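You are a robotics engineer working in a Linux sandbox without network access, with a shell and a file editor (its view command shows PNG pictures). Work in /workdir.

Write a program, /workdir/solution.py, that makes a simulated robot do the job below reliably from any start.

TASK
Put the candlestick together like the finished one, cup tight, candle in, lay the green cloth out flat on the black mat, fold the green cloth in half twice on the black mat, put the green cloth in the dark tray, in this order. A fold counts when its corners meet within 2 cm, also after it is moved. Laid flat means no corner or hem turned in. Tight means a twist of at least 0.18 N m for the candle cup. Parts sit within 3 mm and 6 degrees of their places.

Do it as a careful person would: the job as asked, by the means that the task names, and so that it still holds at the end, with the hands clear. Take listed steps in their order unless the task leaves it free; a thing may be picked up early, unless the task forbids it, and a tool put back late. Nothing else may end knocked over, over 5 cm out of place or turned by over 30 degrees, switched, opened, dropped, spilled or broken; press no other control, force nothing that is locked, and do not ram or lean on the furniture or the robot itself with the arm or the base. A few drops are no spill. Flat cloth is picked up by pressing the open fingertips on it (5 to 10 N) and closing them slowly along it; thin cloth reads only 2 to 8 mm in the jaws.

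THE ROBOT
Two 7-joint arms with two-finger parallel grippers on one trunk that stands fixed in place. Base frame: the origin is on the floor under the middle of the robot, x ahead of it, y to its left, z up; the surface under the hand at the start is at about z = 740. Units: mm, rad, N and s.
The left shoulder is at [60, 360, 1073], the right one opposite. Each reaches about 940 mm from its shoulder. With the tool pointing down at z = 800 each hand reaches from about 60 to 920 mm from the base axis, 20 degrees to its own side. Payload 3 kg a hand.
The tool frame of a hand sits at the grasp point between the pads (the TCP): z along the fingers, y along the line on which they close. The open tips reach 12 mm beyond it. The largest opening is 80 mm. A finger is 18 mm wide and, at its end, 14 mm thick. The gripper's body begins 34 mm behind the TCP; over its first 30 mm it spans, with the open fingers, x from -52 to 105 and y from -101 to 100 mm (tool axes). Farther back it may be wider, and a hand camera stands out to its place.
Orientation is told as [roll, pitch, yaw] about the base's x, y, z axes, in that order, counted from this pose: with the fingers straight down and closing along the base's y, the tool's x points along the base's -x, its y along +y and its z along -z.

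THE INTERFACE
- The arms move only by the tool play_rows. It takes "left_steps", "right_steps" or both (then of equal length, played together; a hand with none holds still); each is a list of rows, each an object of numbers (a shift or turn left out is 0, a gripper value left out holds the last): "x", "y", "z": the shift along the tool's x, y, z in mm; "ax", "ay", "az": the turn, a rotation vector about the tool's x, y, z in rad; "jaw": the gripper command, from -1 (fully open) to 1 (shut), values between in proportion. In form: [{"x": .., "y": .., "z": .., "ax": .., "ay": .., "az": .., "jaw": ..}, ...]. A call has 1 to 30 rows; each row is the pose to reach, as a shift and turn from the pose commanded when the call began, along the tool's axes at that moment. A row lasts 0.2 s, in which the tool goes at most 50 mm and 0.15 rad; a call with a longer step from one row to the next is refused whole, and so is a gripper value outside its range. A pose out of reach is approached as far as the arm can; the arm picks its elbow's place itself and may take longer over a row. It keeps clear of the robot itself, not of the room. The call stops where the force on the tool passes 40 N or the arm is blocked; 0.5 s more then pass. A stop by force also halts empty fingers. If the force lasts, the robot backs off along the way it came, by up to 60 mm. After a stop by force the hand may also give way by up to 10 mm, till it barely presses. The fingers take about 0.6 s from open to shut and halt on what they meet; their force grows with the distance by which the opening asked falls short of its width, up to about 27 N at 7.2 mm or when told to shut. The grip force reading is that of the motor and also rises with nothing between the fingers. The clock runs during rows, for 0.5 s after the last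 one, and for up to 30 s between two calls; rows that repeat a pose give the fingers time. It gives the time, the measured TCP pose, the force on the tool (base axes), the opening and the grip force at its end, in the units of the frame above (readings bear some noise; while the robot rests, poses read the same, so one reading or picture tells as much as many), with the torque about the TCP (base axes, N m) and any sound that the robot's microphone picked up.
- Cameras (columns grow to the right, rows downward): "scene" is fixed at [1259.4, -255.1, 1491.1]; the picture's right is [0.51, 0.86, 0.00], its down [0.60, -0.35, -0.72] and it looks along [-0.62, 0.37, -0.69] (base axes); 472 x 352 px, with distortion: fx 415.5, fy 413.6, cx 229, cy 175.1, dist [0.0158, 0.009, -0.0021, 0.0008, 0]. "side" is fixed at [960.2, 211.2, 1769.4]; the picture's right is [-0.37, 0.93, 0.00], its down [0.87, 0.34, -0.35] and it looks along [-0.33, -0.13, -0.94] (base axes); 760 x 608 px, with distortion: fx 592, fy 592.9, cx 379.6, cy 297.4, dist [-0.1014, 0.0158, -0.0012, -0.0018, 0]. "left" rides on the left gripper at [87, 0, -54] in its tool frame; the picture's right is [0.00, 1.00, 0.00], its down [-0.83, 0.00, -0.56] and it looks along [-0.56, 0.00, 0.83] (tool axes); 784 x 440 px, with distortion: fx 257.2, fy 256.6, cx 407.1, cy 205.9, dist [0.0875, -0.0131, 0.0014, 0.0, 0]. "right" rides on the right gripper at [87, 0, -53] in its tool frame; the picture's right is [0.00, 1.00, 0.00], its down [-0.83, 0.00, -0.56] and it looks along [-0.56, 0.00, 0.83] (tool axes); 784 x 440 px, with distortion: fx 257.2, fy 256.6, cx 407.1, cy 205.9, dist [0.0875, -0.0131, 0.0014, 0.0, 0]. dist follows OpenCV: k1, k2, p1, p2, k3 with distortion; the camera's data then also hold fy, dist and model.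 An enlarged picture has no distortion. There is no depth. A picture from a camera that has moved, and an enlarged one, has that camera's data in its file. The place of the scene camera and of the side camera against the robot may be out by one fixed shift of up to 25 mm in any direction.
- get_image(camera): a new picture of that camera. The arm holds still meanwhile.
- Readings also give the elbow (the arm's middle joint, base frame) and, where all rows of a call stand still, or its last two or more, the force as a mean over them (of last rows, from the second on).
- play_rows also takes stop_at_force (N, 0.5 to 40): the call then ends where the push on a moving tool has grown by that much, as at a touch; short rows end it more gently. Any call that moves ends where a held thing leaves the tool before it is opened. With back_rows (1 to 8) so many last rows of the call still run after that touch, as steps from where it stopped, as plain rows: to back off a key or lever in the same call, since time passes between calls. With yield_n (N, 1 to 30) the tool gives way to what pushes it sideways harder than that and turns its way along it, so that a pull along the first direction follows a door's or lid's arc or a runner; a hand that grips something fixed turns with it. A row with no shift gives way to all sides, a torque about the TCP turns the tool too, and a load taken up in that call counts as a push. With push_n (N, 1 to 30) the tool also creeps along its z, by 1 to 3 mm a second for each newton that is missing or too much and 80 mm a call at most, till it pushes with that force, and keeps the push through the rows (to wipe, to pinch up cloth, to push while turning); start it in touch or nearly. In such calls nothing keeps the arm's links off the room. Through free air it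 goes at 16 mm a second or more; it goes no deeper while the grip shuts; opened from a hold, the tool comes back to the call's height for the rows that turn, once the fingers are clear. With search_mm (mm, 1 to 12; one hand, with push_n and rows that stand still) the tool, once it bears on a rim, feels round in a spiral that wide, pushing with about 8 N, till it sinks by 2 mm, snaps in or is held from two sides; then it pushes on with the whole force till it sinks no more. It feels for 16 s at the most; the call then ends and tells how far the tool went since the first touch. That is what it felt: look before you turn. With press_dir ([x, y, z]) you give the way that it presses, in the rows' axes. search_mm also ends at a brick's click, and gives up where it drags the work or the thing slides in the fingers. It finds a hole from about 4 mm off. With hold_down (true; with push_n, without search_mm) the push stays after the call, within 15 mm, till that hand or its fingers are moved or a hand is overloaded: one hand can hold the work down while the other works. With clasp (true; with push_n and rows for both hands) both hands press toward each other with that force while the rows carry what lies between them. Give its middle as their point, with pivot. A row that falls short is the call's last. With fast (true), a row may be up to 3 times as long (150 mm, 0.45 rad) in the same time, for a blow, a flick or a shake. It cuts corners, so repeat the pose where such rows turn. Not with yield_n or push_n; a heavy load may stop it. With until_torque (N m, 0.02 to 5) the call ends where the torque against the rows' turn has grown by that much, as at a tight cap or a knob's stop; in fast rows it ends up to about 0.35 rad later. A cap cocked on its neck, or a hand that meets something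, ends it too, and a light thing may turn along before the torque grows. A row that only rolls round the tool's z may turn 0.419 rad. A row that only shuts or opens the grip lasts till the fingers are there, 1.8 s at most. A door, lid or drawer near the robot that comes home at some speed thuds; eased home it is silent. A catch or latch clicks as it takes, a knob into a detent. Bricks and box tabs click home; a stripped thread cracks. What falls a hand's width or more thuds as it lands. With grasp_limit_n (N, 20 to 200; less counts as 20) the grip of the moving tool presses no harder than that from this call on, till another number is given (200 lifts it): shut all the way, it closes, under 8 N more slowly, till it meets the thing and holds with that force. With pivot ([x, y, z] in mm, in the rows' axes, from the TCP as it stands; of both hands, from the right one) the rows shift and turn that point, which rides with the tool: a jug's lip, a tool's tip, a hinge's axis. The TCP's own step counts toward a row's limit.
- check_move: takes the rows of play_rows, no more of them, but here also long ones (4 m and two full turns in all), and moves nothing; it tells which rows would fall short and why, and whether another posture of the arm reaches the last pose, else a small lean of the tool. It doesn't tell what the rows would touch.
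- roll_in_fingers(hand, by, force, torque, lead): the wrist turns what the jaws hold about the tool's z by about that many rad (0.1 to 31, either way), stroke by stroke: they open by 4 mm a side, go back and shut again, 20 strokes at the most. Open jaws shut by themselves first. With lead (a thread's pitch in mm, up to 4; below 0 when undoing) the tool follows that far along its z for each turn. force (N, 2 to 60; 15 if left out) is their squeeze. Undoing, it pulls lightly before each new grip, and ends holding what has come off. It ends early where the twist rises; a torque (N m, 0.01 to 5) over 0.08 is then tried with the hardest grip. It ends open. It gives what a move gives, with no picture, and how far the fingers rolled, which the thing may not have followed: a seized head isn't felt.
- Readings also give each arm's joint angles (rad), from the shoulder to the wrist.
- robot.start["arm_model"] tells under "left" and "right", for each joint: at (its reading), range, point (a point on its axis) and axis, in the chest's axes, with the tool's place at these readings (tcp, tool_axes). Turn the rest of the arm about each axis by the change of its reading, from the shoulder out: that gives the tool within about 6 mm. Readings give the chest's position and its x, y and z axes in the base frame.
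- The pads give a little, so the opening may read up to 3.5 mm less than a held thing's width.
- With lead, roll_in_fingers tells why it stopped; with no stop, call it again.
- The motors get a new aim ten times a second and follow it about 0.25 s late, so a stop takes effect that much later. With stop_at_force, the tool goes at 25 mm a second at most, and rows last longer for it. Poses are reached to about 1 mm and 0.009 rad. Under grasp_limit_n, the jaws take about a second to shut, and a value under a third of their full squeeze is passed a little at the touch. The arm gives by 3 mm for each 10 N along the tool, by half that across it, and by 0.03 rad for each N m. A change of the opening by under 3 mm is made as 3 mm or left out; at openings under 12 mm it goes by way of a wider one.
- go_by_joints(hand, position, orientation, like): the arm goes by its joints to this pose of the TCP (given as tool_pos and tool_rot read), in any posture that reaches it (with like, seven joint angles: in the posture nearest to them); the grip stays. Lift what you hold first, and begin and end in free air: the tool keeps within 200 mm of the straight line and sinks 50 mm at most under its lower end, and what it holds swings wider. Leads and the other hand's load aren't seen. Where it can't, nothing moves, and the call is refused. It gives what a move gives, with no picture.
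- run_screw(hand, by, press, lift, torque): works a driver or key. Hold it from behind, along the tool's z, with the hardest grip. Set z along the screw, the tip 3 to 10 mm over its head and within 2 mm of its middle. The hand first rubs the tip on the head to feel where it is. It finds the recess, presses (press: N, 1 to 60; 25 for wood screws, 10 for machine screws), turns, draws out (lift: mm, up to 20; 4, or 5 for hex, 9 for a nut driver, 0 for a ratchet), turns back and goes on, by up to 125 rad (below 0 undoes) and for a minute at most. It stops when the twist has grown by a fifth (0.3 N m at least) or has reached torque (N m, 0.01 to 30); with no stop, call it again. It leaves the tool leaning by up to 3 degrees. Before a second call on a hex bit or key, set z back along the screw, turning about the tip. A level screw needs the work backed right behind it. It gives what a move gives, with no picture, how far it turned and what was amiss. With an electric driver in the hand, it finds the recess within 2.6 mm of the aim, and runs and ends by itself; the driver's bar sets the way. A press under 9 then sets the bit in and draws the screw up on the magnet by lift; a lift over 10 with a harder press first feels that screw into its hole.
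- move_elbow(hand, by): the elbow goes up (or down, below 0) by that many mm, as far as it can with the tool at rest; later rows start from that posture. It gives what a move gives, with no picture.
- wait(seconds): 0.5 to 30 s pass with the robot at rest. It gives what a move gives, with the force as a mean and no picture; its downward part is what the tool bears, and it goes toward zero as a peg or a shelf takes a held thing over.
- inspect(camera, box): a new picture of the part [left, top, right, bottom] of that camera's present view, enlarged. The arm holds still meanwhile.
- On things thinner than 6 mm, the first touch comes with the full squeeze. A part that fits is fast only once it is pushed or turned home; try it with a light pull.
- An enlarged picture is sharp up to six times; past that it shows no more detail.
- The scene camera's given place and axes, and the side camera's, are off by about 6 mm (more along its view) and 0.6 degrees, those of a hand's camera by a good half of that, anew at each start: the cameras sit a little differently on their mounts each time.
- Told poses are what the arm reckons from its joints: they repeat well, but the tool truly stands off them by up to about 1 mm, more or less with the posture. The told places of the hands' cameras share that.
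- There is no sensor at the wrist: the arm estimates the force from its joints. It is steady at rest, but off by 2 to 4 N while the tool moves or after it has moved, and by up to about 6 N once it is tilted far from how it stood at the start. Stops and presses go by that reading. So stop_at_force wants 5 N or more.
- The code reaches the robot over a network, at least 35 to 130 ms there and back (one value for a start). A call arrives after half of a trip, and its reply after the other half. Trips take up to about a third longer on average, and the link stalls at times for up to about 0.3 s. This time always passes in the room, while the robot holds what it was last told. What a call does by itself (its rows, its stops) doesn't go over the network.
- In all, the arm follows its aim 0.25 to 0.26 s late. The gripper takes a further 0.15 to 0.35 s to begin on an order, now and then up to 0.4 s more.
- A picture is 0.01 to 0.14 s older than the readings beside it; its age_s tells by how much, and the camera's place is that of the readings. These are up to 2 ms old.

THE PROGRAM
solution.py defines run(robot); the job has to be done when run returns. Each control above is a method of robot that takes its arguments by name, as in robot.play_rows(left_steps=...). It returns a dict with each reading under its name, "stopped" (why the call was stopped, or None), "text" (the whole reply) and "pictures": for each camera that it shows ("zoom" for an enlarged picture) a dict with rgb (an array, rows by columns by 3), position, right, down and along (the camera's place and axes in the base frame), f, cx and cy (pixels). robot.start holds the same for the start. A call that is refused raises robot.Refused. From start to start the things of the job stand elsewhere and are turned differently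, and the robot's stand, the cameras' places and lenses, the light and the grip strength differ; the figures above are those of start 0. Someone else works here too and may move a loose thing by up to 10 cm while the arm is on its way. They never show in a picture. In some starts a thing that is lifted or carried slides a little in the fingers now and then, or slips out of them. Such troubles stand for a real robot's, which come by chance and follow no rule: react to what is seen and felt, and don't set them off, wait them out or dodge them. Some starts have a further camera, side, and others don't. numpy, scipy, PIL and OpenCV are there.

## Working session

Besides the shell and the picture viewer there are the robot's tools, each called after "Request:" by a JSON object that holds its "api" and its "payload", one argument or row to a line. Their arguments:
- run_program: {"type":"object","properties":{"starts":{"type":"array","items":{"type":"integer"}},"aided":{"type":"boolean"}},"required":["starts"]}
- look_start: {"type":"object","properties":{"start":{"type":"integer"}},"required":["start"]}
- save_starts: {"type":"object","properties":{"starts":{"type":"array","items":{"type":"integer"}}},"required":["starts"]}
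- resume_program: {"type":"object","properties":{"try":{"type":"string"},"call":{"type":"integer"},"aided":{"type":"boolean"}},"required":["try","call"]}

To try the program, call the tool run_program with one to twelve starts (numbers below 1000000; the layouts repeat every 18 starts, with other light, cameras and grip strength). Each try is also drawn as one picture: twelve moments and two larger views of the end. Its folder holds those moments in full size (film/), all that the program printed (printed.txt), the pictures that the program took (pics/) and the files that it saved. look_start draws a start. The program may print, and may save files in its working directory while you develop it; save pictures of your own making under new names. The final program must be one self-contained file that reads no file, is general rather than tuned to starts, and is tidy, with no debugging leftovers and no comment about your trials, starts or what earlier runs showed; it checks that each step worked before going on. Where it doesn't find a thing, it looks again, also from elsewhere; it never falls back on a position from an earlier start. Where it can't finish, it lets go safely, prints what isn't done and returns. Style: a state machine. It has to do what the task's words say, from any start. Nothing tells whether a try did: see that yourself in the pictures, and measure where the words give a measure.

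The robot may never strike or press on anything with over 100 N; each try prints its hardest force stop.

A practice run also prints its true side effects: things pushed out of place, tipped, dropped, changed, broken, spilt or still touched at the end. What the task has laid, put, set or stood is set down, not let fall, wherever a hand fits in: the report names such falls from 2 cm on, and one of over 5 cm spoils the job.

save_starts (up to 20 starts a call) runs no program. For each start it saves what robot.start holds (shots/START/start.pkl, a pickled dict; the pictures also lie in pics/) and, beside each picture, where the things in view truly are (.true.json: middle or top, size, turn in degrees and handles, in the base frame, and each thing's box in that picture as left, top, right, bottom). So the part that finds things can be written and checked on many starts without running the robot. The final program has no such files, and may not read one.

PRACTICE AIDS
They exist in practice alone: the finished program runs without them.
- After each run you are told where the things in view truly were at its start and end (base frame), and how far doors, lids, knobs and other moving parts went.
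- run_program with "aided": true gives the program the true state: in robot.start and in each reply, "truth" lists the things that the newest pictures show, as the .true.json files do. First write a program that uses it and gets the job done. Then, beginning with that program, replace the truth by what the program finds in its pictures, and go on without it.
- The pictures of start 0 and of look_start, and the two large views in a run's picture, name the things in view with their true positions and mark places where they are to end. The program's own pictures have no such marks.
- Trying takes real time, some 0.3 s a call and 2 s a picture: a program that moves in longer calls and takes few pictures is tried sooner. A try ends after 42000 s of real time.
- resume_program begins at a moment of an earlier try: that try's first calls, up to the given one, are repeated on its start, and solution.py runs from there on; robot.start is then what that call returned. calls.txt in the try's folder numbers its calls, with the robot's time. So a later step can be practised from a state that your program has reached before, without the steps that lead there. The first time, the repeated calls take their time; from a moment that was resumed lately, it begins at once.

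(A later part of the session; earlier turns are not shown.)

```bash
cd /workdir; sed -n 420,560p src/70_cloth.py; cat src/50_bench.py
```

```text
            self.carry({hand: [self.reaching(hand, (x, places[hand], z + height), yaws[hand]) for x, height in leg]
                        for hand in HANDS}, step)

    def lay_ridge(self):
        """Let go of a fold.  The hands go on while they open, so that its ridge falls ahead and not back."""
        arms, bench = self.arms, self.bench
        widths, aheads = zip(*self.LETTING_GO)
        ends = {hand: bench.resting(arms.aim[hand], widths[-1], bench.mat_z, 15.0) for hand in HANDS}
        arms.follow({hand: [end] for hand, end in ends.items()}, step=12.0)
        arms.play({hand: [end.moved([ahead, 0.0, 0.0]) for ahead in aheads] for hand, end in ends.items()},
                  dict.fromkeys(HANDS, widths))
        if min(arms.width(hand) for hand in HANDS) < widths[-1] - 8.0:
            arms.jaws(widths[-1], *HANDS)
        arms.follow({hand: [drawn_in(hand, end.moved([aheads[-1] + 6.0, 0.0, up])) for up in (15.0, 55.0)]
                     for hand, end in ends.items()}, step=15.0)
        bench.rise(*HANDS)

    def fold_first(self, shape):
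        """Both hands take the middles of the side hems."""
        near_right, far_right, far_left, near_left = shape.corners()
        middles = {"left": (near_left + far_left) / 2, "right": (near_right + far_right) / 2}
        across = unit(middles["left"] - middles["right"])
        options = []
        for hand, side in zip(HANDS, (1, -1)):
            edge = next(d for d in range(-25, 100) if shape.covers(middles[hand] - side * d * across))
            middle = middles[hand] - side * (edge + self.FOLD_INSET) * across
            options.append(sorted(self.grips_at(hand, middle, left_of(across), self.FOLD_OPENING),
                                  key=lambda grip: abs(grip.pose.yaw + side * math.pi / 2)))
        for both in itertools.product(*options):
            grips = dict(zip(HANDS, both))
            if self.can_reach(grips):
                self.pinch(grips)
                yaws, span = self.hanging(grips)
                x, y = self.bench.mat.centre - [34.0, 5.0]
                self.draw_in(yaws, {"left": y + span / 2 + 4.0, "right": y - span / 2 - 4.0}, x)
                return self.lay_ridge()
        raise Setback("the side hems cannot be pinched")

    def left_grip(self, middle, inward, opening):
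        grips = self.grips_at("left", middle, inward, opening)
        for grip in sorted(grips, key=lambda grip: grip.cost + abs(grip.pose.yaw)):
            if self.can_reach({"left": grip}):
                return grip
        raise Setback("the folded cloth cannot be pinched")

    def astride(self, middle, height, away, span=0.0, leans=ARCH_LEANS):
        """Both hands astride a line, the left one farther along it, with their cameras outward."""
        return {hand: Pose(at(middle + side * span / 2 * away, self.bench.mat_z + height),
                           angle_of(away) - math.pi * (side > 0), -side * lean * away)
                for hand, side, lean in zip(HANDS, (1, -1), leans)}

    def take_arch(self, apex, away):
        """On the strip's open side a pinch would raise the upper layer alone.  So the left hand lifts the apex till
        both layers arch, and the right hand, which waits low in front of the strip, nips the arch."""
        arms, bench = self.arms, self.bench
        waiting = self.astride(apex - 205.0 * away, 55.0, away)["right"]
        bench.park("left")
        bench.cruise("right", bench.aloft("right", waiting.point - [0.0, 150.0, 0.0], waiting.yaw), width=self.ARCH_OPENING)
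        arms.move("right", waiting.moved([0.0, -110.0, 130.0]), waiting)
        place = apex - self.APEX_INSET * away
        grip = Grip(Pose(at(place, bench.mat_z + TIP), angle_of(away) - math.pi), left_of(away), self.FOLD_OPENING, 0.0)
        self.go_to({"left": grip})
        self.close_on({"left": grip}, 12.0)
        self.carry({"left": [self.astride(place, self.ARCH_HEIGHT, away)["left"]]}, 12.0)
        ends = (bench.resting(self.astride(apex - (self.ARCH_INSET + more) * away, 0.0, away)["right"], 0.0, bench.mat_z, 3.0)
                for more in (0.0, 8.0, 16.0))
        end = next((end for end in ends if arms.can_follow({"right": [end.moved(UP * 38.0), end]})), None)
        if end is None or arms.move("right", end.moved(UP * 38.0), step=20.0) or arms.move("right", end, step=8.0):
            raise Setback("the way to the arch was blocked")
        self.nip("right", self.ARCH_OPENING)

    def nip(self, hand, opening):
        """Take a ridge that stands already, without rubbing on the upper layer."""
        shares = np.array([1.0, 0.66, 0.33, 0.0])
        self.arms.play({hand: [self.arms.aim[hand]] * len(shares)}, {hand: shares * opening})
        self.arms.jaws(0.0, hand)
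        if not self.holds(hand):
            raise Setback("the fingers closed on nothing")

    def fold_second(self, shape):
        """Both hands hold the strip up by its middle, turn a quarter round and draw it in over the table's edge."""
        arms, bench = self.arms, self.bench
        corners = np.array(shape.corners())
        middle, away = corners.mean(0), unit(corners[[1, 2]].sum(0) - corners[[0, 3]].sum(0))
        self.take_arch(middle + away * next(d for d in range(200) if not shape.covers(middle + d * away)), away)
        ridge = arms.aim["left"].point - arms.aim["right"].point
        middle, span = (arms.aim["right"].point + ridge / 2)[:2], norm(ridge) + 2.0
        level = np.array([0.04, 0.04 + self.ARCH_LEANS[1] - min(math.asin(ridge[2] / norm(ridge)), 0.3)])
        across, end = way(math.pi / 2), bench.mat.centre + [-24.0, 50.0]
        while reach_left("right", self.astride(end + [26.0, 0.0], 15.0, across, span, level)["right"]) < 6.0:
            end -= [0.0, 4.0]
        out = np.array([self.before_table, end[1]])
        self.carry_both([self.astride(middle, height, away, span) for height in (80.0, 180.0)], 20.0)
        turning = [self.astride(middle + share * (out - middle), 185.0, way(angle_of(away) * (1 - share) + share * math.pi / 2),
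                                span, level + min(2.0 - 2.0 * share, 1.0) * (self.ARCH_LEANS - level))
                   for share in (0.25, 0.5, 0.75, 1.0)]
        self.carry_both(turning, 25.0)
        stops = ((out, 75.0), (out + [90.0, 0.0], 55.0), (end, 32.0), (end + [24.0, 0.0], 30.0))
        for apart in (0.0, 0.1, 0.2):
            lines = [self.astride(place, height, across, span, level + apart) for place, height in stops]
            if arms.can_follow({hand: [poses[hand] for poses in lines] for hand in HANDS}):
                break
        self.carry_both(lines[:-1], 20.0)
        self.lay_ridge()

    def standing_up(self, shape):
        """By how many mm the packet's free corner reaches farther out in a slanting view than it does from above:
        a layer that stands up there shows beyond the others."""
        bench, (free, _, apex, _) = self.bench, shape.corners()
        outward = unit(free - apex)
        yaw = wrap(angle_of(outward) + math.pi / 2) - math.pi / 2
        pose = self.reaching("left", at(free - 143.0 * outward, bench.mat_z + 176.0), yaw)
        bench.cruise("left", pose, width=80.0)
        view = self.arms.zoom("left", at(free, bench.mat_z) + 70.0 * SQUARE)
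        slanting = Shape.seen_in(view, bench.mat_z + 4.0, free)
        return 0.0 if slanting is None else (slanting.outline @ outward).max() - (shape.outline @ outward).max()

    def stow(self, shape):
        """The left hand takes the packet by its apex and draws it low over the rim; hanging, its layers would part."""
        bench, tray = self.bench, self.bench.tray
        free, _, apex, _ = shape.corners()
        inward, diagonal = unit(free - apex), unit(tray.axes.sum(0))
        grip = self.left_grip(apex + (self.OPENING / 2 - self.OUTSIDE) * inward, inward, self.OPENING)
        self.pinch({"left": grip}, 20.0)
        start, yaw = grip.pose.point[:2], grip.pose.yaw + wrap(angle_of(-diagonal) - angle_of(inward))
        stops = [(tray.place(place), height, turn) for place, height, turn in self.INTO_TRAY]
        if tray.outside(start) > 0.0:
            stops.insert(0, ((start + tray.place([-30.0, -110.0])) / 2, 50.0, 0.6))
        else:
            stops = stops[-1:]
        self.carry({"left": [self.reaching("left", at(place, bench.mat_z + height), yaw + turn)
                             for place, height, turn in stops]}, 15.0)
        self.release(["left"], z=bench.table_z + TRAY_FLOOR, hover=16.0, widest=24.0, stroke=at(14.0 * diagonal, 10.0))
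# ---------------------------------------------------------------------------------------------------------------
# Keeping clear of things
# ---------------------------------------------------------------------------------------------------------------

def hand_points(pose, opening, solids=slice(None)):
    return pose.place(np.concatenate(hand_skin(4 * math.ceil(opening / 4))[solids]))


def forearm_points(hand, pose):
    """The underside of the wrist and of the forearm, with the elbow up."""
    wrist = wrist_of(hand, pose)
    span = min(norm(wrist - SHOULDER[hand]), ARM_SPAN)
    line = unit(wrist - SHOULDER[hand])
    along = (UPPER_ARM ** 2 - FOREARM ** 2 + span ** 2) / (2 * span)
    elbow = SHOULDER[hand] + along * line + math.sqrt(max(UPPER_ARM ** 2 - along ** 2, 0)) * unit(UP - line[2] * line)
    spine = np.r_[np.linspace(pose.point - WRIST_BACK * pose.axes[:, 2], wrist, 5), np.linspace(wrist, elbow, 16)]
    aside = at(left_of(unit(line[:2])), 0.0)
    rib = np.array([88.0 * math.cos(a) * aside - 64.0 * math.sin(a) * UP for a in np.linspace(0, math.pi, 11)])
    return (spine[:, None] + rib).reshape(-1, 3)


def gap_between_hands(poses, opening):
    left, right = (hand_points(poses[hand], opening)[::2] for hand in HANDS)
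    return min(float(KDTree(left).query(right, distance_upper_bound=60.0)[0].min()), 60.0)


class Bench:
    """What is known of the table, and how the hands get about above it."""

    CRUISE = 320.0  # over the table: above all that stands within reach

    def __init__(self, robot):
        self.arms = Arms(robot)
        self.table_z = TABLE_GUESS
        self.mat = self.tray = None
        self.grid = Grid((400, -750), (1150, 850), 5.0)
        self.top = np.ones(self.grid.shape, bool)  # where the table is
        self.heights = np.zeros(self.grid.shape)  # of the things that are not to be moved
        self.padded = []  # the same and the tray's rim, with ever wider margins
        self.standing = {}  # the job's things, each as upright cylinders: (place, radius, height)

    @property
    def mat_z(self):
        return self.table_z + MAT_THICKNESS

    def spot(self, place):
        """The point of the table top, the mat or the tray's floor at a place."""
        if self.tray.outside(place) < 0:
            return at(place, self.table_z + TRAY_FLOOR)
        return at(place, self.mat_z if self.mat.outside(place) < 0 else self.table_z)

    def room(self, points, ignore=()):
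        """The least distance from these points to the things on the table, up to 30 mm."""
        height = points[:, 2] - self.table_z
        least = 30.0
        for margin, heights in self.padded:
            if np.any(height < self.grid.lookup(heights, points, -99.0)):
                least = margin - 5.0
                break
        for name, cylinders in self.standing.items():
            for place, radius, top in () if name in ignore else cylinders:
                aside, above = np.linalg.norm(points[:, :2] - place, axis=1) - radius, height - top
                distance = np.hypot(np.maximum(aside, 0), np.maximum(above, 0)) + np.minimum(np.maximum(aside, above), 0)
                least = min(least, float(distance.min()))
        return least

    def taken(self, places):
        """Which places lie well inside the tray or the things that are not to be moved."""
        inner = ndimage.distance_transform_edt(self.heights) * self.grid.cell > 12.0
        return self.grid.lookup(inner, places, False) | (self.tray.outside(places) < 0)

    def note_tray(self, tray):
        self.tray, outside = tray, tray.outside(self.grid.xy)
        heights = np.where((outside < 2.5) & (outside > -7.5), TRAY_RIM, self.heights)
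        self.padded = [(margin, np.where(tall > 0, tall + margin, -99.0)) for margin in (0.0, 5.0, 10.0, 20.0, 30.0)
                       for tall in [cv2.dilate(heights, disc(margin / self.grid.cell))]]

    def room_for(self, hand, pose, opening, ignore=()):
        return self.room(np.r_[hand_points(pose, opening), forearm_points(hand, pose)], ignore)

    def free_places(self, radius, wish, enough, ignore=()):
        """Places on the bare table for a round thing, best first: with enough room round it, and near a wish."""
        bare = self.top & (self.padded[0][1] < 0) & (self.mat.outside(self.grid.xy) > 0)
        room = (ndimage.distance_transform_edt(bare) - 0.5) * self.grid.cell
        for name, cylinders in self.standing.items():
            for place, wide, _ in () if name in ignore else cylinders:
                room = np.minimum(room, np.linalg.norm(self.grid.xy - place, axis=-1) - wide)
        places, room = self.grid.xy[room > radius + 4.0], room[room > radius + 4.0] - radius
        return places[np.argsort(0.05 * np.linalg.norm(places - wish, axis=1) - np.minimum(room, enough))]

    def resting(self, pose, opening, z, hover=0.0):
        """The pose raised or lowered till the fingertips hover over a plane, the rest of the hand clear of it."""
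        tips = hand_points(pose, opening, slice(2))[:, 2].min() - z - hover
        body = hand_points(pose, opening, slice(2, None))[:, 2].min() - z - 6.0
        return pose.moved(-UP * min(tips, body))

    def aloft(self, hand, point, yaw):
        pose = within_reach(hand, at(point, self.table_z + self.CRUISE), yaw, most=1.0)
        if pose is None:
            raise Setback("a place is out of reach")
        return pose

    def rise(self, *hands):
        """Straight up to cruising height."""
        low = [hand for hand in hands if self.arms.aim[hand].point[2] < self.table_z + self.CRUISE - 15.0]
        paths = {}
        for hand in low:
            here = self.arms.aim[hand]
            top = here.at_height(self.table_z + self.CRUISE)
            paths[hand] = [drawn_in(hand, here.blend(top, 0.4)), drawn_in(hand, top, 10.0)]
        if paths:
            self.arms.follow(paths, step=44.0)

    def parking(self, hand, yaw=None):
        side = 310.0 if hand == "left" else -390.0
        middle = 90.0 if self.mat is None else self.mat.centre[1]
        return Pose((530.0, middle + side, self.table_z + self.CRUISE), self.arms.aim[hand].yaw if yaw is None else yaw)

    def park(self, *hands):
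        self.rise(*hands)
        away = [hand for hand in hands if norm(self.arms.aim[hand].point - self.parking(hand).point) > 20.0]
        paths = {}
        for hand in away:
            spot = self.parking(hand)
            low, high = heading(hand, spot.point) + np.array(YAW_RANGE[hand])
            paths[hand] = [self.parking(hand, np.clip(spot.yaw, low, high))]
        if paths:
            self.arms.follow(paths, step=44.0)

    def unwind(self):
        """Bring empty arms that are wound up back to their usual posture, well above all things."""
        for hand in filter(self.arms.wound_up, HANDS):
            self.park(*HANDS)
            self.arms.move(hand, self.parking(hand).moved([-40.0, 0.0, 90.0]))
            self.arms.unwind(hand)
            self.park(hand)

    def cruise(self, hand, pose, **options):
        """Up, and across to a pose at cruising height; wide turns are made on the spot, where they go faster."""
        self.rise(hand)
        here = self.arms.aim[hand]
        turn = pose.yaw - here.yaw
        on_the_way = max(norm(pose.point - here.point) / 44.0 * Arms.TURN_PER_ROW - norm(pose.lean - here.lean), 0.3)
        first = here.turned(turn - math.copysign(on_the_way, turn))
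        path = [first, pose] if abs(turn) > on_the_way + 0.5 and yaw_allowed(hand, first) else [pose]
        if self.arms.move(hand, *path, step=44.0, **options):
            raise Setback("the " + hand + " hand was stopped on its way")

    def overhead(self, hand, point, height=400.0):
        """The pose from which the hand's camera looks straight down on a point."""
        for lean in np.arange(0.4, 0.75, 0.05):
            pose = Pose(np.zeros(3), math.pi if hand == "right" else -math.pi, (lean, 0.0))
            pose = pose.to(at(point, self.table_z + height) - pose.place([87.0, 0.0, -54.0]))
            if reach_left(hand, pose) > 8.0:
                return pose
        return self.overhead(hand, point - 20.0 * way(heading(hand, point)), height)

    def looks_from(self, hand, poses):
        self.park(*(other for other in HANDS if other != hand))
        views = []
        for pose in poses:
            self.cruise(hand, pose, width=80.0)
            views.append(self.arms.look(hand))
        return views

    def look_beside_mat(self, shift):
        """Views from all round of the table on the right of the mat."""
        middle = self.mat.centre + shift
        poses = [self.aloft("right", middle + offset, yaw) for offset, yaw in
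                 (((-10, -150), -1.2), ((-130, -130), 0.0), ((-130, -360), 0.0), ((-90, -650), 1.4))]
        return self.looks_from("right", poses + [self.overhead("right", middle + [30, -310], 385.0)])

    def find_mat(self):
        views = [self.arms.look(hand) for hand in HANDS]
        for hand, yaw in itertools.product(HANDS, (0.0, -0.9, 0.9)):
            self.mat = find_mat(views, self.table_z)
            if self.mat:
                return views
            views += self.looks_from(hand, [self.parking(hand, yaw)])
        raise Setback("the black mat is not to be seen")

    def touch_mat(self, views):
        """Feel the table's height, on a part of the mat that is in plain view."""
        arms, grid = self.arms, self.grid
        bare = seen_as(lambda view: black(view) & ~cloth_pixels(view), views, grid, self.mat_z)
        room = grid.cell * ndimage.distance_transform_edt(bare & (self.mat.outside(grid.xy) < 0))
        merit = np.minimum(room, 40.0) - 0.02 * np.linalg.norm(grid.xy - self.mat.place([-140.0, -40.0]), axis=-1)
        spot = grid.xy[np.unravel_index(np.argmax(merit), grid.shape)]
        touching = Pose(at(spot, self.mat_z + TIP), -1.1)
        self.cruise("right", self.aloft("right", spot, touching.yaw), width=0.0)
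        arms.move("right", touching.moved(UP * 25.0))
        stopped = arms.move("right", touching.moved(-UP * 20.0), step=3.0, stop_at_force=8.0)
        felt = arms.pose("right").point[2] - TIP - MAT_THICKNESS
        self.rise("right")
        if not stopped:
            raise Setback("the table was not felt")
        self.table_z = felt

    def survey(self, shift):
        """Find the mat, the tray and all that stands about, and how the cameras sit.  Gives the parts' stances."""
        self.rise(*HANDS)
        views = self.find_mat()
        middle = self.mat.centre + shift
        views += self.looks_from("left", [self.overhead("left", middle + [-15, 40]),
                                          self.aloft("left", middle + [-150, 300], 0.0)])
        self.park("left")
        self.touch_mat(views)
        beside = self.look_beside_mat(shift)
        views += beside + self.looks_from("right", [self.overhead("right", middle + [-15, -20]),
                                                    self.aloft("right", middle + [-20, -170], 1.57)])
        self.mat, self.arms.camera_error = fit_mat_and_cameras(views, self.mat, self.table_z)
        tray = find_tray(views, self.table_z)
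        if tray is None:
            raise Setback("the dark tray is not to be seen")
        self.top, heights = map_table(views, self.mat, self.grid, self.table_z)
        parts = find_parts(beside, PARTS, self.table_z)
        if len(parts) < len(PARTS):
            raise Setback("not to be seen: " + ", ".join(part.name for part in PARTS if part not in parts))
        for part, stance in parts.items():
            heights[np.linalg.norm(self.grid.xy - stance.place, axis=-1) < part.radius + 16.0] = 0.0
        heights[tray.outside(self.grid.xy) < 15.0] = 0.0
        self.heights = np.where(heights > 180.0, 280.0, heights)
        self.note_tray(tray)
        return parts

    def check_tray(self):
        """See from where the left hand is whether the tray is still in its place, and follow it if not."""
        seen = find_tray([self.arms.look("left")], self.table_z)
        if seen is None or norm(seen.centre - self.tray.centre) > 15.0:
            above = self.overhead("left", (seen or self.tray).centre)
            self.note_tray(find_tray(self.looks_from("left", [above]), self.table_z) or self.tray)
```

```bash
cd /workdir; cat src/30_table.py; cat src/20_arms.py
```

```text
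# ---------------------------------------------------------------------------------------------------------------
# Seeing the table: colours, the mat, the tray and the cloth
# ---------------------------------------------------------------------------------------------------------------

def green(view):
    hue, saturation, value = view.hsv
    return (hue > 100) & (hue < 178) & (saturation > 0.2) & (saturation * value > 0.03)


def black(view):
    _, saturation, value = view.hsv
    return (saturation * value < 0.06) & (value < 0.36)


def brown(view):
    green_share, blue_share, _ = view.tint
    return closed((green_share < 1.0) & (blue_share > 1.15 * green_share), 2)


def disc(radius):
    size = 2 * int(round(radius)) + 1
    return cv2.getStructuringElement(cv2.MORPH_ELLIPSE, (size, size))


def opened(mask, radius):
    return cv2.morphologyEx(mask.astype(np.uint8), cv2.MORPH_OPEN, disc(radius)) > 0


def closed(mask, radius):
    return cv2.morphologyEx(mask.astype(np.uint8), cv2.MORPH_CLOSE, disc(radius)) > 0


def grown(mask, radius):
    return cv2.dilate(mask.astype(np.uint8), disc(radius)) > 0


def patches(mask):
    """The connected patches of a mask, largest first."""
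    count, labels, stats, _ = cv2.connectedComponentsWithStats(mask.astype(np.uint8))
    return [labels == k for k in sorted(range(1, count), key=lambda k: -stats[k, cv2.CC_STAT_AREA])[:40]]


def seen_as(colour, views, grid, z):
    """The cells of a level plane that have this colour in most of the views that show them."""
    points = at(grid.xy, z)
    shown = np.array([view.sees(points) for view in views])
    votes = np.array([view.sample(points, colour(view)) for view in views])
    return (votes * shown).sum(0) > 0.5 * shown.sum(0)


def cloth_pixels(view):
    """Green, with the white stripes that lie between or beside it."""
    hue, saturation, value = view.hsv
    body = opened(green(view), 1)
    reach = view.focal[0] * 16.0 / (view.position[2] - TABLE_GUESS)
    gap = cv2.distanceTransform((~body).astype(np.uint8), cv2.DIST_L2, 3)
    mat_level = value[black(view) & (gap > reach) & (gap < 3 * reach)]
    bright = value > 1.6 * (np.median(mat_level) if len(mat_level) > 50 else 0.2)
    stripes = bright & ((saturation < 0.17) | ((hue > 55) & (hue < 190))) & (gap < reach)
    return closed(body | stripes, max(1, reach / 8)) & (view.hidden == 0)


def find_mat(views, table_z):
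    """The large black square, roughly; None if no view shows it."""
    grid = Grid((350, -700), (1250, 700), 3.0)
    dark = seen_as(lambda view: black(view) | cloth_pixels(view), views, grid, table_z + MAT_THICKNESS)
    for patch in patches(opened(ndimage.binary_fill_holes(dark), 8)):
        mat = Rectangle.around(grid.xy[patch])
        if 250 < mat.size.min() and mat.size.max() < 520 and patch.sum() * grid.cell ** 2 > 0.8 * mat.size.prod():
            return mat
    return None


def mat_edge_pixels(view, mat, table_z, reach):
    """Pixels on the mat's edges, each with the number of its edge and the height of the rim that shows."""
    found = []
    offsets = np.linspace(-reach - 3, reach + 3, 61)
    corners = mat.corners()
    for edge in range(4):
        start, end = corners[edge], corners[(edge + 1) % 4]
        outward = -left_of(unit(end - start))
        z = table_z + (0.0 if (view.position[:2] - start) @ outward > 0 else MAT_THICKNESS)
        feet = start + np.linspace(0.04, 0.96, 24)[:, None] * (end - start)
        points = at(feet[:, None] + offsets[:, None] * outward, z)
        levels = ndimage.uniform_filter1d(view.sample(points, view.rgb[..., 0]), 3, axis=1)
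        for line, level, shown in zip(points, levels, view.sees(points, 6).all(1)):
            inside, outside = level[:6].mean(), level[-6:].mean()
            bright = level > (inside + outside) / 2
            steps = np.flatnonzero(np.diff(bright))
            if shown and inside < 85 and outside > 1.7 * inside and len(steps) == 1:
                k = steps[0]
                share = ((inside + outside) / 2 - level[k]) / (level[k + 1] - level[k])
                found.append((*view.project(line[k] + share * (line[k + 1] - line[k])), edge, z))
    return np.array(found).reshape(-1, 4)


def fit_mat_and_cameras(views, mat, table_z):
    """The mat's edges must coincide in all views: that tells how each hand's camera sits on its mount."""
    spread = np.array([3.0, 3.0, 3.0, 0.006, 0.006, 0.006])

    def unpack(x):
        return Rectangle(x[:2], x[2:4], x[4] / 200), {hand: x[5 + 6 * k:11 + 6 * k] * spread
                                                      for k, hand in enumerate(HANDS)}

    def misses(x, marks):
        rectangle, errors = unpack(x)
        parts = [0.3 * x[5:]]
        for view, mark in zip(views, marks):
            if len(mark):
                local = rectangle.local(view.correct(errors[view.camera]).on_plane(mark[:, :2], mark[:, 3]))
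                edge = mark[:, 2].astype(int)
                axis, sign = (edge + 1) % 2, np.array([-1, 1, 1, -1])[edge]
                parts.append(sign * local[np.arange(len(edge)), axis] - rectangle.size[axis] / 2)
        return np.concatenate(parts)

    x = np.r_[mat.centre, mat.size, mat.yaw * 200, np.zeros(12)]
    for reach in (16.0, 6.0, 3.0):
        marks = [mat_edge_pixels(view, unpack(x)[0], table_z, reach) for view in views]
        x = least_squares(misses, x, args=(marks,), loss="soft_l1", f_scale=0.4).x
        rest = misses(x, marks)[12:]
    mat, errors = unpack(x)
    for view in views:
        view.correct(errors[view.camera])
    if len(rest) < 100 or np.median(np.abs(rest)) > 1.0:
        raise Setback("the mat's edges do not agree between the pictures")
    return mat, errors


def find_tray(views, table_z):
    """The rim of the dark tray, or None.  Only steep views count, for its floor shines in the others."""
    grid = Grid((450, -700), (1150, 800), 2.5)
    points = at(grid.xy, table_z + TRAY_RIM)
    shown = np.array([view.sees(points) & (np.linalg.norm(grid.xy - view.position[:2], axis=-1) < 480.0)
                      for view in views])
    votes = np.array([view.sample(points, brown(view)) > 0.5 for view in views]) & shown
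    dark = ndimage.binary_fill_holes(votes.sum(0) > 0.7 * shown.sum(0))
    for patch in patches(opened(dark, 10)):
        tray = Rectangle.around(grid.xy[patch])
        if 190 < tray.size.min() and tray.size.max() < 260 and patch.sum() * grid.cell ** 2 > 0.9 * tray.size.prod():
            return tray
    return None


def map_table(views, mat, grid, table_z):
    """Where the table is, and how high things may stand on it: all space is solid that no view looks through."""
    bare = []
    for view in views:
        green_share, blue_share, _ = view.tint
        wood = (np.abs(green_share - 1.0) < 0.09) & (blue_share > 0.86) & (blue_share < 1.3)
        mask = view.paint(wood.astype(np.uint8), at(grid.xy[mat.outside(grid.xy) < 3.0], table_z))
        bare.append(opened(mask | cloth_pixels(view), 2) & (view.hidden == 0))

    def looked_through(points):
        pixels = [np.clip(view.project(points), 0, view.size - 1).round().astype(int) for view in views]
        return sum(view.sees(points) & mask[spots[..., 1], spots[..., 0]]
                   for view, mask, spots in zip(views, bare, pixels))

    free = looked_through(at(grid.xy, table_z))
    wood = patches(opened(free > 1, 2))[0]
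    hull = cv2.convexHull(np.argwhere(wood)[:, ::-1].astype(np.int32))
    columns = np.flatnonzero(wood.any(0))
    fronts = grid.xy[wood.argmax(0)[columns], columns]
    slope, start = siegelslopes(*fronts.T)
    top = (cv2.fillConvexPoly(np.zeros(grid.shape, np.uint8), hull, 1) > 0) & (grid.xy @ [1.0, -slope] >= start)
    solid, heights = opened(top & (free == 0), 1), np.zeros(grid.shape)
    for height in np.arange(10.0, 290.0, 10.0):
        heights[solid] = height
        solid[solid] = looked_through(at(grid.xy[solid], table_z + height)) == 0
    return top, heights


@dataclass
class Tip:
    """A point of the cloth's outline that is worth a pinch."""
    point: np.ndarray
    inward: np.ndarray
    sides: np.ndarray  # the ways in which the outline leaves it
    likeness: float  # how well it looks like one of the cloth's own corners, up to 1
    depth: float = 0.0  # how much farther in than usual the pinch is to sit


class Shape:
    """The cloth from above."""

    @classmethod
    def seen_in(cls, view, z, around):
        """The cloth near a place, or None."""
        grid = Grid(around - 330, around + 330, 1.0)
        found = patches(opened(closed(view.sample(at(grid.xy, z), cloth_pixels(view)) > 0.5, 2), 1.5))
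        return cls(view, z, grid, found[0]) if found and found[0].sum() > 3000 else None

    def __init__(self, view, z, grid, mask):
        self.grid, points = grid, at(grid.xy, z)
        self.mask = ndimage.binary_fill_holes(mask)
        self.shown = view.sees(points)
        self.outline = self.grid.outline(self.mask)
        self.area = float(self.mask.sum())
        self.centre = self.grid.xy[self.mask].mean(0)
        colour = view.sample(points).astype(float) + 1
        paleness = colour[..., 0] / colour[..., 1]
        self.stripes = self.mask & (paleness > (np.percentile(paleness[self.mask], 35) + 1) / 2)

    @property
    def whole(self):
        return bool(self.shown[grown(self.mask, 3)].all())

    def covers(self, points):
        return self.grid.lookup(self.mask, points, False)

    def corners(self):
        """The outline's points nearest to the corners of the rectangle round it."""
        return [self.outline[np.argmin(np.linalg.norm(self.outline - corner, axis=1))]
                for corner in Rectangle.around(self.outline).corners()]

    def meeting_points(self):
        """Taken as four-sided: where its edges would meet, and how far the cloth stays short of each such point."""
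        frame, points, gaps = Rectangle.around(self.outline), [], []
        local = frame.local(self.outline)
        for signs in SQUARE[:, :2]:
            inset = frame.size / 2 - local * signs
            edges = []
            for along, across in (inset.T, inset.T[::-1]):
                on_edge = (along > 35.0) & (along < 110.0) & (across < 35.0)
                edges.append(np.polyfit(along[on_edge], across[on_edge], 1) if on_edge.sum() > 10 else np.zeros(2))
            (slope, start), (other_slope, other_start) = edges
            meeting = np.linalg.lstsq([[-slope, 1.0], [1.0, -other_slope]], [start, other_start], rcond=None)[0]
            points.append(frame.place((frame.size / 2 - meeting) * signs))
            gaps.append((inset - meeting).sum(1).min() / math.sqrt(2))
        return np.array(points), np.array(gaps)

    def misfit(self, size):
        """By how many mm the outline departs from a rectangle of this size, in its sides, corners or area."""
        points, gaps = self.meeting_points()
        sides = np.linalg.norm(points - np.roll(points, -1, 0), axis=1)
        return max(np.abs(sides - np.tile(size, 2)).max(), 1.6 * gaps.max(),
                   1.5 * abs(self.area - math.prod(size)) / sum(size))

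    def corner_faults(self):
        """Taken as the open cloth: by about how many mm it is turned in at each corner, going by the hems' lengths,
        by how blunt the corner is and by its stripes."""
        corners, tips = np.array(self.corners()), self.tips()
        short = CLOTH_SIDE - np.linalg.norm(corners - np.roll(corners, -1, 0), axis=1)
        likeness = np.array([max((tip.likeness for tip in tips if norm(tip.point - corner) < 15.0), default=0.0)
                             for corner in corners])
        return np.max([short, np.roll(short, 1), 1.5 * self.meeting_points()[1], 24.0 * (1.0 - likeness)], 0)

    def tips(self, bluntest=2.45):
        ring = ndimage.gaussian_filter1d(self.outline, 1.5, axis=0, mode="wrap")
        back, ahead = np.roll(ring, 22, 0) - ring, np.roll(ring, -22, 0) - ring
        angles = np.arctan2(ahead[:, 0] * back[:, 1] - ahead[:, 1] * back[:, 0], (back * ahead).sum(1)) % (2 * math.pi)
        sharpest = ndimage.minimum_filter1d(angles, 25, mode="wrap")
        tips = []
        for k in np.flatnonzero((angles == sharpest) & (angles < bluntest)):
            around = np.roll(self.outline, 50 - k, 0)[:101]
            if self.grid.lookup(self.shown, around[50] + 8 * box_corners((-1, 1), (-1, 1), (0,))[:, :2]).all():
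                near = around[40:61]
                point = near[np.argmin(near @ (unit(back[k]) + unit(ahead[k])))]
                sides = np.array([unit(around[80:92].mean(0) - around[55:62].mean(0)),
                                  unit(around[9:21].mean(0) - around[39:46].mean(0))])
                tips.append(Tip(point, unit(sides.sum(0)), sides, self.corner_likeness(point, sides)))
        return tips

    def hem_ends(self, tip):
        """How far the outline runs straight on from a tip: a point near the end of each long run."""
        ring = np.roll(self.outline, -np.argmin(np.linalg.norm(self.outline - tip.point, axis=1)), 0) - tip.point
        ends = []
        for turning in (1, -1):
            run = ring[::turning]
            straight = [k for k in range(40, min(len(run) // 2, 330), 4) if norm(run[k]) < CLOTH_SIDE
                        and np.abs(run[:k] @ left_of(unit(run[k]))).max() < 8.0]
            if straight and norm(run[straight[-1]]) > 175.0:
                along = unit(run[straight[-1]])
                for back in (30.0, 70.0):
                    point = tip.point + run[np.argmin(np.abs(run[:straight[-1]] @ along - norm(run[straight[-1]]) + back))]
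                    ends.append(Tip(point, turning * left_of(along), np.array([along, -along]), 0.0))
        return ends

    def weave(self, point):
        """The direction of the threads near a point, up to a quarter turn."""
        slopes = np.gradient(ndimage.gaussian_filter(self.stripes.astype(float), 2.0))
        slope = slopes[0] + 1j * slopes[1]
        weight = np.exp(-((self.grid.xy - point) ** 2).sum(-1) / 35.0 ** 2) * ~grown(~self.mask, 4)
        return float(np.angle((weight * slope ** 4 / (np.abs(slope) ** 2 + 1e-9)).sum()) / 4)

    def corner_likeness(self, point, sides):
        """A true corner is square, and the stripes run along one of its hems at their proper distances."""
        along, across = np.meshgrid(np.arange(4.0, 46.0, 2.0), np.arange(1.0, 66.0, 1.0))
        best = 0.0
        for first, second in (sides, sides[::-1]):
            for slant in np.linspace(-0.2, 0.2, 5):
                spots = point + along[..., None] * first + (across + slant * along)[..., None] * second
                inside = self.covers(spots)
                seen = self.grid.lookup(self.stripes, spots, False)
                for start, scale in itertools.product((0.0, STRIPE_WIDTH), (0.86, 0.93, 1.0, 1.06)):
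                    due = (across / scale + start) % STRIPE_PITCH < STRIPE_WIDTH
                    due &= inside & (across > 1.5 * start)
                    overlap = 2 * (seen & due).sum() / (seen.sum() + due.sum() + 1)
                    best = max(best, overlap * min(1.0, inside.mean() + 0.1))
        return best * math.exp(-(sides[0] @ sides[1] / 0.55) ** 2)


# ---------------------------------------------------------------------------------------------------------------
# The arms
# ---------------------------------------------------------------------------------------------------------------

class Arms:
    """Moves the hands through poses given in the base frame, and takes pictures."""

    ROWS_PER_CALL = 30
    TURN_PER_ROW = 0.135
    ROLL_PER_ROW = 0.38

    def __init__(self, robot):
        self.robot = robot
        self.reading = robot.start
        self.fell_short = False
        self.camera_error = {hand: np.zeros(6) for hand in HANDS}
        self.aim = {hand: self.pose(hand) for hand in HANDS}
        self.unsure = dict.fromkeys(HANDS, False)
        self.gains = {}
        for hand in HANDS:
            fingers = [self.pose(hand).place(corners) for corners in hand_solids(self.width(hand))[:2]]
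            self.gains[hand] = View(robot.start["pictures"][hand], hand).white_balance(fingers)

    def pose(self, hand):
        """The measured pose; the last joint tells how far the wrist is wound up."""
        point = self.reading[hand + "_tool_pos"]
        axes = Rotation.from_euler("xyz", self.reading[hand + "_tool_rot"]).as_matrix() @ FINGERS_DOWN
        wound = self.reading[hand + "_joint angles"][6]
        return Pose.from_axes(point, axes, heading(hand, point) + (wound if hand == "left" else -wound))

    def width(self, hand):
        return self.reading[hand + "_width"]

    def force(self, hand):
        return np.array(self.reading[hand + "_ft_force"], float)

    def twist(self, hand):
        return self.reading[hand + "_torque"][2]

    def row(self, hand, pose, width):
        start = self.aim[hand]
        shift = start.axes.T @ (pose.point - start.point)
        turn = Rotation.from_matrix(start.axes.T @ pose.axes).as_rotvec()
        if norm(pose.lean - start.lean) < 1e-9:
            turn = np.array([0.0, 0.0, start.yaw - pose.yaw])
        elif abs(pose.yaw - start.yaw) > math.pi:
            turn *= 1 - 2 * math.pi / norm(turn)
        row = dict(zip(("x", "y", "z", "ax", "ay", "az"), map(float, np.r_[shift, turn])))
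        if width is not None:
            row["jaw"] = float(np.clip(1 - width / 40, -1, 1))
        return row

    def play(self, poses, widths=None, **options):
        """One call: for each hand a list of poses, one to a row, and maybe one of openings.  Tells why it stopped."""
        steps = {hand + "_steps": [self.row(hand, pose, widths[hand][i] if widths else None)
                                   for i, pose in enumerate(rows)] for hand, rows in poses.items()}
        before = dict(self.aim)
        self.reading = self.robot.play_rows(**steps, **options)
        stopped = self.reading["stopped"]
        self.fell_short = "out of reach" in self.reading["text"]
        for hand, rows in poses.items():
            self.track_aim(hand, [before[hand]] + rows, stopped, "push_n" in options)
        return stopped

    def track_aim(self, hand, rows, stopped, pushed):
        """Rows count from the commanded pose, which is not told: follow it from the rows and the readings.

        A push leaves it deeper than the hand is; by how much shows after the next move through free air."""
        measured = self.pose(hand)
        free = norm(self.force(hand)) < 7.0
        if stopped or pushed or self.fell_short:
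            self.aim[hand], self.unsure[hand] = measured, pushed and not stopped
        elif self.unsure[hand] and free and norm(rows[-1].point - rows[0].point) > 10.0:
            self.aim[hand], self.unsure[hand] = measured, False
        else:
            astray = norm(measured.point - rows[-1].point) > 4.0 or rows[-1].angle_to(measured) > 0.05
            self.aim[hand] = rows[-1].blend(measured, free * (0.6 if astray else 0.25))

    def follow(self, paths, step=40.0, width=None, rest=0, **options):
        """Go through waypoints, both hands in step.  Tells why it stopped, or None."""
        rows = {hand: [] for hand in paths}
        here = {hand: self.aim[hand] for hand in paths}
        for leg in zip(*paths.values()):
            goals = dict(zip(paths, leg))
            count = max(self.rows_needed(here[hand], goals[hand], step) for hand in paths)
            for hand in paths:
                rows[hand] += [here[hand].blend(goals[hand], (i + 1) / count) for i in range(count)]
            here = goals
        rows = {hand: poses + poses[-1:] * rest for hand, poses in rows.items()}
        total = len(next(iter(rows.values())))
        first = 0
        while first < total:
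            last = self.end_of_call(rows, first, total)
            part = {hand: poses[first:last] for hand, poses in rows.items()}
            widths = None if width is None else {hand: [width] * (last - first) for hand in paths}
            if any(self.rows_needed(self.aim[hand], part[hand][0], 46.0, 0.148) > 1 for hand in paths):
                stopped = self.follow({hand: part[hand][:1] for hand in paths}, min(step, 30.0), width, **options)
                last = first + 1
            else:
                stopped = self.play(part, widths, **options)
            if stopped:
                return stopped
            first = last
        return None

    def rows_needed(self, start, goal, step, turn=TURN_PER_ROW):
        only_rolls = norm(goal.point - start.point) < 1e-6 and norm(goal.lean - start.lean) < 1e-9
        turns = start.angle_to(goal) / (self.ROLL_PER_ROW + 1e-6 if only_rolls else turn)
        return max(1, math.ceil(max(norm(goal.point - start.point) / step, turns) - 1e-6))

    def end_of_call(self, rows, first, total):
        """A call takes 30 rows and well under half a turn."""
        last = first + 1
        while last < min(total, first + self.ROWS_PER_CALL) and all(
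                self.aim[hand].angle_to(poses[last]) < 2.9 for hand, poses in rows.items()):
            last += 1
        return last

    def can_follow(self, paths):
        """Whether the robot reckons that it can go through these waypoints."""
        rows = {hand: [] for hand in paths}
        here = {hand: self.aim[hand] for hand in paths}
        for leg in zip(*paths.values()):
            goals = dict(zip(paths, leg))
            count = max(self.rows_needed(here[hand], goals[hand], 600.0, 1.2) for hand in paths)
            for hand in paths:
                rows[hand] += [self.row(hand, here[hand].blend(goals[hand], (i + 1) / count), None)
                               for i in range(count)]
            here = goals
        try:
            reply = self.robot.check_move(**{hand + "_steps": steps for hand, steps in rows.items()})
        except self.robot.Refused:
            return False
        return "would fall short" not in reply["text"]

    def move(self, hand, *poses, **options):
        return self.follow({hand: poses}, **options)

    def roll(self, hand, angle, per_row=ROLL_PER_ROW, **options):
        """Turn a hand about its own axis, in one call."""
        count = max(1, math.ceil(abs(angle) / per_row))
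        return self.play({hand: [self.aim[hand].turned(angle * (k + 1) / count) for k in range(count)]}, **options)

    def centre(self, hand, offset, xy):
        """Bring a point that rides with the tool over a place, going by the readings."""
        for _ in range(3):
            miss = xy - self.pose(hand).place(offset)[:2]
            if norm(miss) > 0.45:
                self.move(hand, self.aim[hand].moved(at(0.85 * miss, 0.0)))

    def jaws(self, width, *hands, **options):
        """Open or shut the jaws; a call that ends early, as when soft things give, is repeated."""
        for _ in range(4):
            if not self.play({hand: [self.aim[hand]] for hand in hands}, {hand: [width] for hand in hands}, **options):
                return

    def wound_up(self, hand):
        """Over a long job the shoulder's first and third joint may creep round against each other."""
        return np.abs(self.reading[hand + "_joint angles"])[[0, 2]].max() > 1.6

    def unwind(self, hand):
        """Take up the present pose anew, with the shoulder's joints in the middle of their ranges."""
        position, orientation, angles = (self.reading[hand + name] for name in ("_tool_pos", "_tool_rot", "_joint angles"))
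        with contextlib.suppress(self.robot.Refused):
            self.reading = self.robot.go_by_joints(hand=hand, position=list(position), orientation=list(orientation),
                                                   like=[0.0, 0.0, 0.0, *angles[3:]])
        self.aim[hand] = self.pose(hand)

    def view(self, picture, camera):
        view = View(picture, camera, self.gains[camera]).correct(self.camera_error[camera])
        for hand in HANDS:
            solids = hand_skin(4 * round(self.width(hand) / 4))
            for points in solids[:3] if hand == camera else solids:
                view.paint(view.hidden, self.pose(hand).place(points))
        margin = 2 * int(view.focal[0] / 60) + 1
        view.hidden = cv2.dilate(view.hidden, np.ones((margin, margin), np.uint8))
        return view

    def look(self, camera):
        return self.view(self.robot.get_image(camera=camera)["pictures"][camera], camera)

    def lens(self, hand):
        """The hand's camera as it stands now, without a new picture."""
        start = self.robot.start
        view = View(start["pictures"][hand], hand)
        axes = Rotation.from_euler("xyz", start[hand + "_tool_rot"]).as_matrix() @ FINGERS_DOWN
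        pose = self.pose(hand)
        view.told_position = pose.place(axes.T @ (view.told_position - start[hand + "_tool_pos"]))
        view.told_axes = pose.axes @ axes.T @ view.told_axes
        return view.correct(self.camera_error[hand])

    def zoom(self, hand, points):
        """An enlarged picture from the hand's camera that takes in these points."""
        lens = self.lens(hand)
        pixels = np.clip(lens.project(points).reshape(-1, 2), 0, lens.size)
        low, high = pixels.min(0), pixels.max(0)
        size = lens.size * np.clip(np.max((high - low) / lens.size), 1 / 6, 0.95)
        corner = np.clip((low + high - size) / 2, 0, lens.size - size)
        box = [int(v) for v in np.r_[corner, corner + size]]
        return self.view(self.robot.inspect(camera=hand, box=box)["pictures"]["zoom"], hand)
```

```bash
cd /workdir; cat tools/f2b.py; cat tools/seq.py; cat dev/logged.py; ls dev
```

```text
import sys,glob,json,numpy as np
np.set_printoptions(suppress=True,precision=0,linewidth=220)
for run in sys.argv[1:]:
  for d in sorted(glob.glob(f'/workdir/runs/{run}_start*'),key=lambda d:int(d.split('start')[-1])):
    last=None; V=''; W=''
    for l in open(d+'/log.txt'):
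        if l.startswith('V '): V=l[2:].strip()
        if l.startswith('KEEP') and 'shut' in l: W=json.loads(l[5:])['label']
        if l.startswith('MEAS'):
            m=json.loads(l[5:])
            if m['label']=='fold_first' and m['corners'] and last['corners']:
                c0=np.array(last['corners']); o=np.argsort(c0[:,1]); (rn,rf),(ln,lf)=[sorted(ix,key=lambda i:c0[i,0]) for ix in(o[:2],o[2:])]
                order=[lf,ln,rn,rf]  # bottom to top after the second fold (left half is laid under)
                c=np.array(m['corners']); F1=f"F1 L{(c[lf]-c[ln])} R{(c[rf]-c[rn])}"
            elif last and m['corners'] and (last['label'] in('fold_first','fold_second') and m['label'] in('fold_second','setback','stow')):
                c=np.array(m['corners'])[order]; mid=c.mean(0); D=np.linalg.norm(c[:,None]-c,axis=2).max()
                print(d[-2:],m['label'][:6],V.replace('"','')[1:-1] if m['label']!='stow' else '',W,F1 if m['label']!='stow' else '',f'D{D:.0f} m{m["misfit"]:.0f}',np.array(m['sides']),'lf,ln,rn,rf',*[np.r_[p[:2]-mid[:2],p[2]-742] for p in c])
            last=m
import json,glob,sys,re
for d in sorted(glob.glob(f'/workdir/runs/{sys.argv[1]}_start*'),key=lambda d:int(d.split('start')[1])):
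    out=[]
    for l in open(d+'/log.txt'):
        if l.startswith('MEAS'):
            m=json.loads(l[5:]); lab={'trail':'t','away':'a','toward':'T','smooth':'s','fold_first':'F1','fold_second':'F2','stow':'ST','unfold':'U','setback':'X'}.get(m['label'],m['label'][:3])
            out.append(f"{m['shot']}{lab}{m['area']/292**2*100:.0f}"+(f"/{max(m['faults']):.0f}" if m.get('faults') else f"m{m['misfit']:.0f}" if m['folds'] else '')); t=m['t']
        if l.startswith('JOB DONE'): out.append('DONE'+l.split()[2].split('.')[0])
    print(d[-2:],' '.join(out),'|',t if out else '')
def cloth_report(job,spy,label):
    s=job.shape; t=spy.truth.get('green cloth',{}); P,g=s.meeting_points(); sides=np.linalg.norm(P-np.roll(P,-1,0),axis=1)
    log('MEAS',json.dumps(dict(label=label,n=spy.n,shot=_shots[0],t=spy.clock,folds=job.folds,sides=sides.round(1).tolist(),gaps=g.round(1).tolist(),area=round(s.area),pts=P.round(1).tolist(),misfit=round(s.misfit(job.SIZES[job.folds]),1),faults=s.corner_faults().round(1).tolist() if s.area>.9*292**2 else None,corners=t.get('own_corners'),open=t.get('lies_open'))))
import json
def watched(robot):
    spy=Spy(robot); job=Job(spy); watch_stick(spy,job.stick); watch_cloth(spy); last=['']
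    su=job.cloth.standing_up
    def su2(s): r=su(s); log('STANDING',round(r,1)); return r
    job.cloth.standing_up=su2
    def hook(name):
        f=getattr(job,name)
        def g():
            log('STATE',name,'t',spy.clock,'rt',round(_time.time()-_T0))
            try: r=f()
            except Exception as e:
                log('SETBACK',name,e,'' if isinstance(e,Setback) else _tb.format_exc()); last[0]='setback'; raise
            if name=='survey': b=job.bench; log('mat',b.mat,{h:np.r_[e[:3],e[3:]*1000] for h,e in b.arms.camera_error.items()}); log('table',b.table_z,b.tray)
            if name in('judge_open_cloth','judge_strip','judge_packet'): cloth_report(job,spy,last[0])
            elif name!='put_cloth_down': last[0]=name if name!='spread' else 'trail' if not job.cloth.areas else 'toward' if job.cloth.turn_over else 'away'
            job.cloth.label=last[0]
            return r
        setattr(job,name,g)
    for s in State:
        if s is not State.END: hook(s.name.lower())
    return spy,job
def run(robot):
    spy,job=watched(robot)
    try: job.run()
    finally: log('JOB END',spy.clock,job.done)
bench1.py
cloth1.py
cloth2.py
cloth3.py
cloth4.py
cloth5.py
dbg.py
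dragtest.py
full.py
lib.py
logged.py
pinch1.py
queue.json
r1.py
r2.py
r23.py
r24.py
r25.py
r3.py
r30.py
r31.py
r4.py
res.py
states.py
stick1.py
stick2.py
unw.py
```

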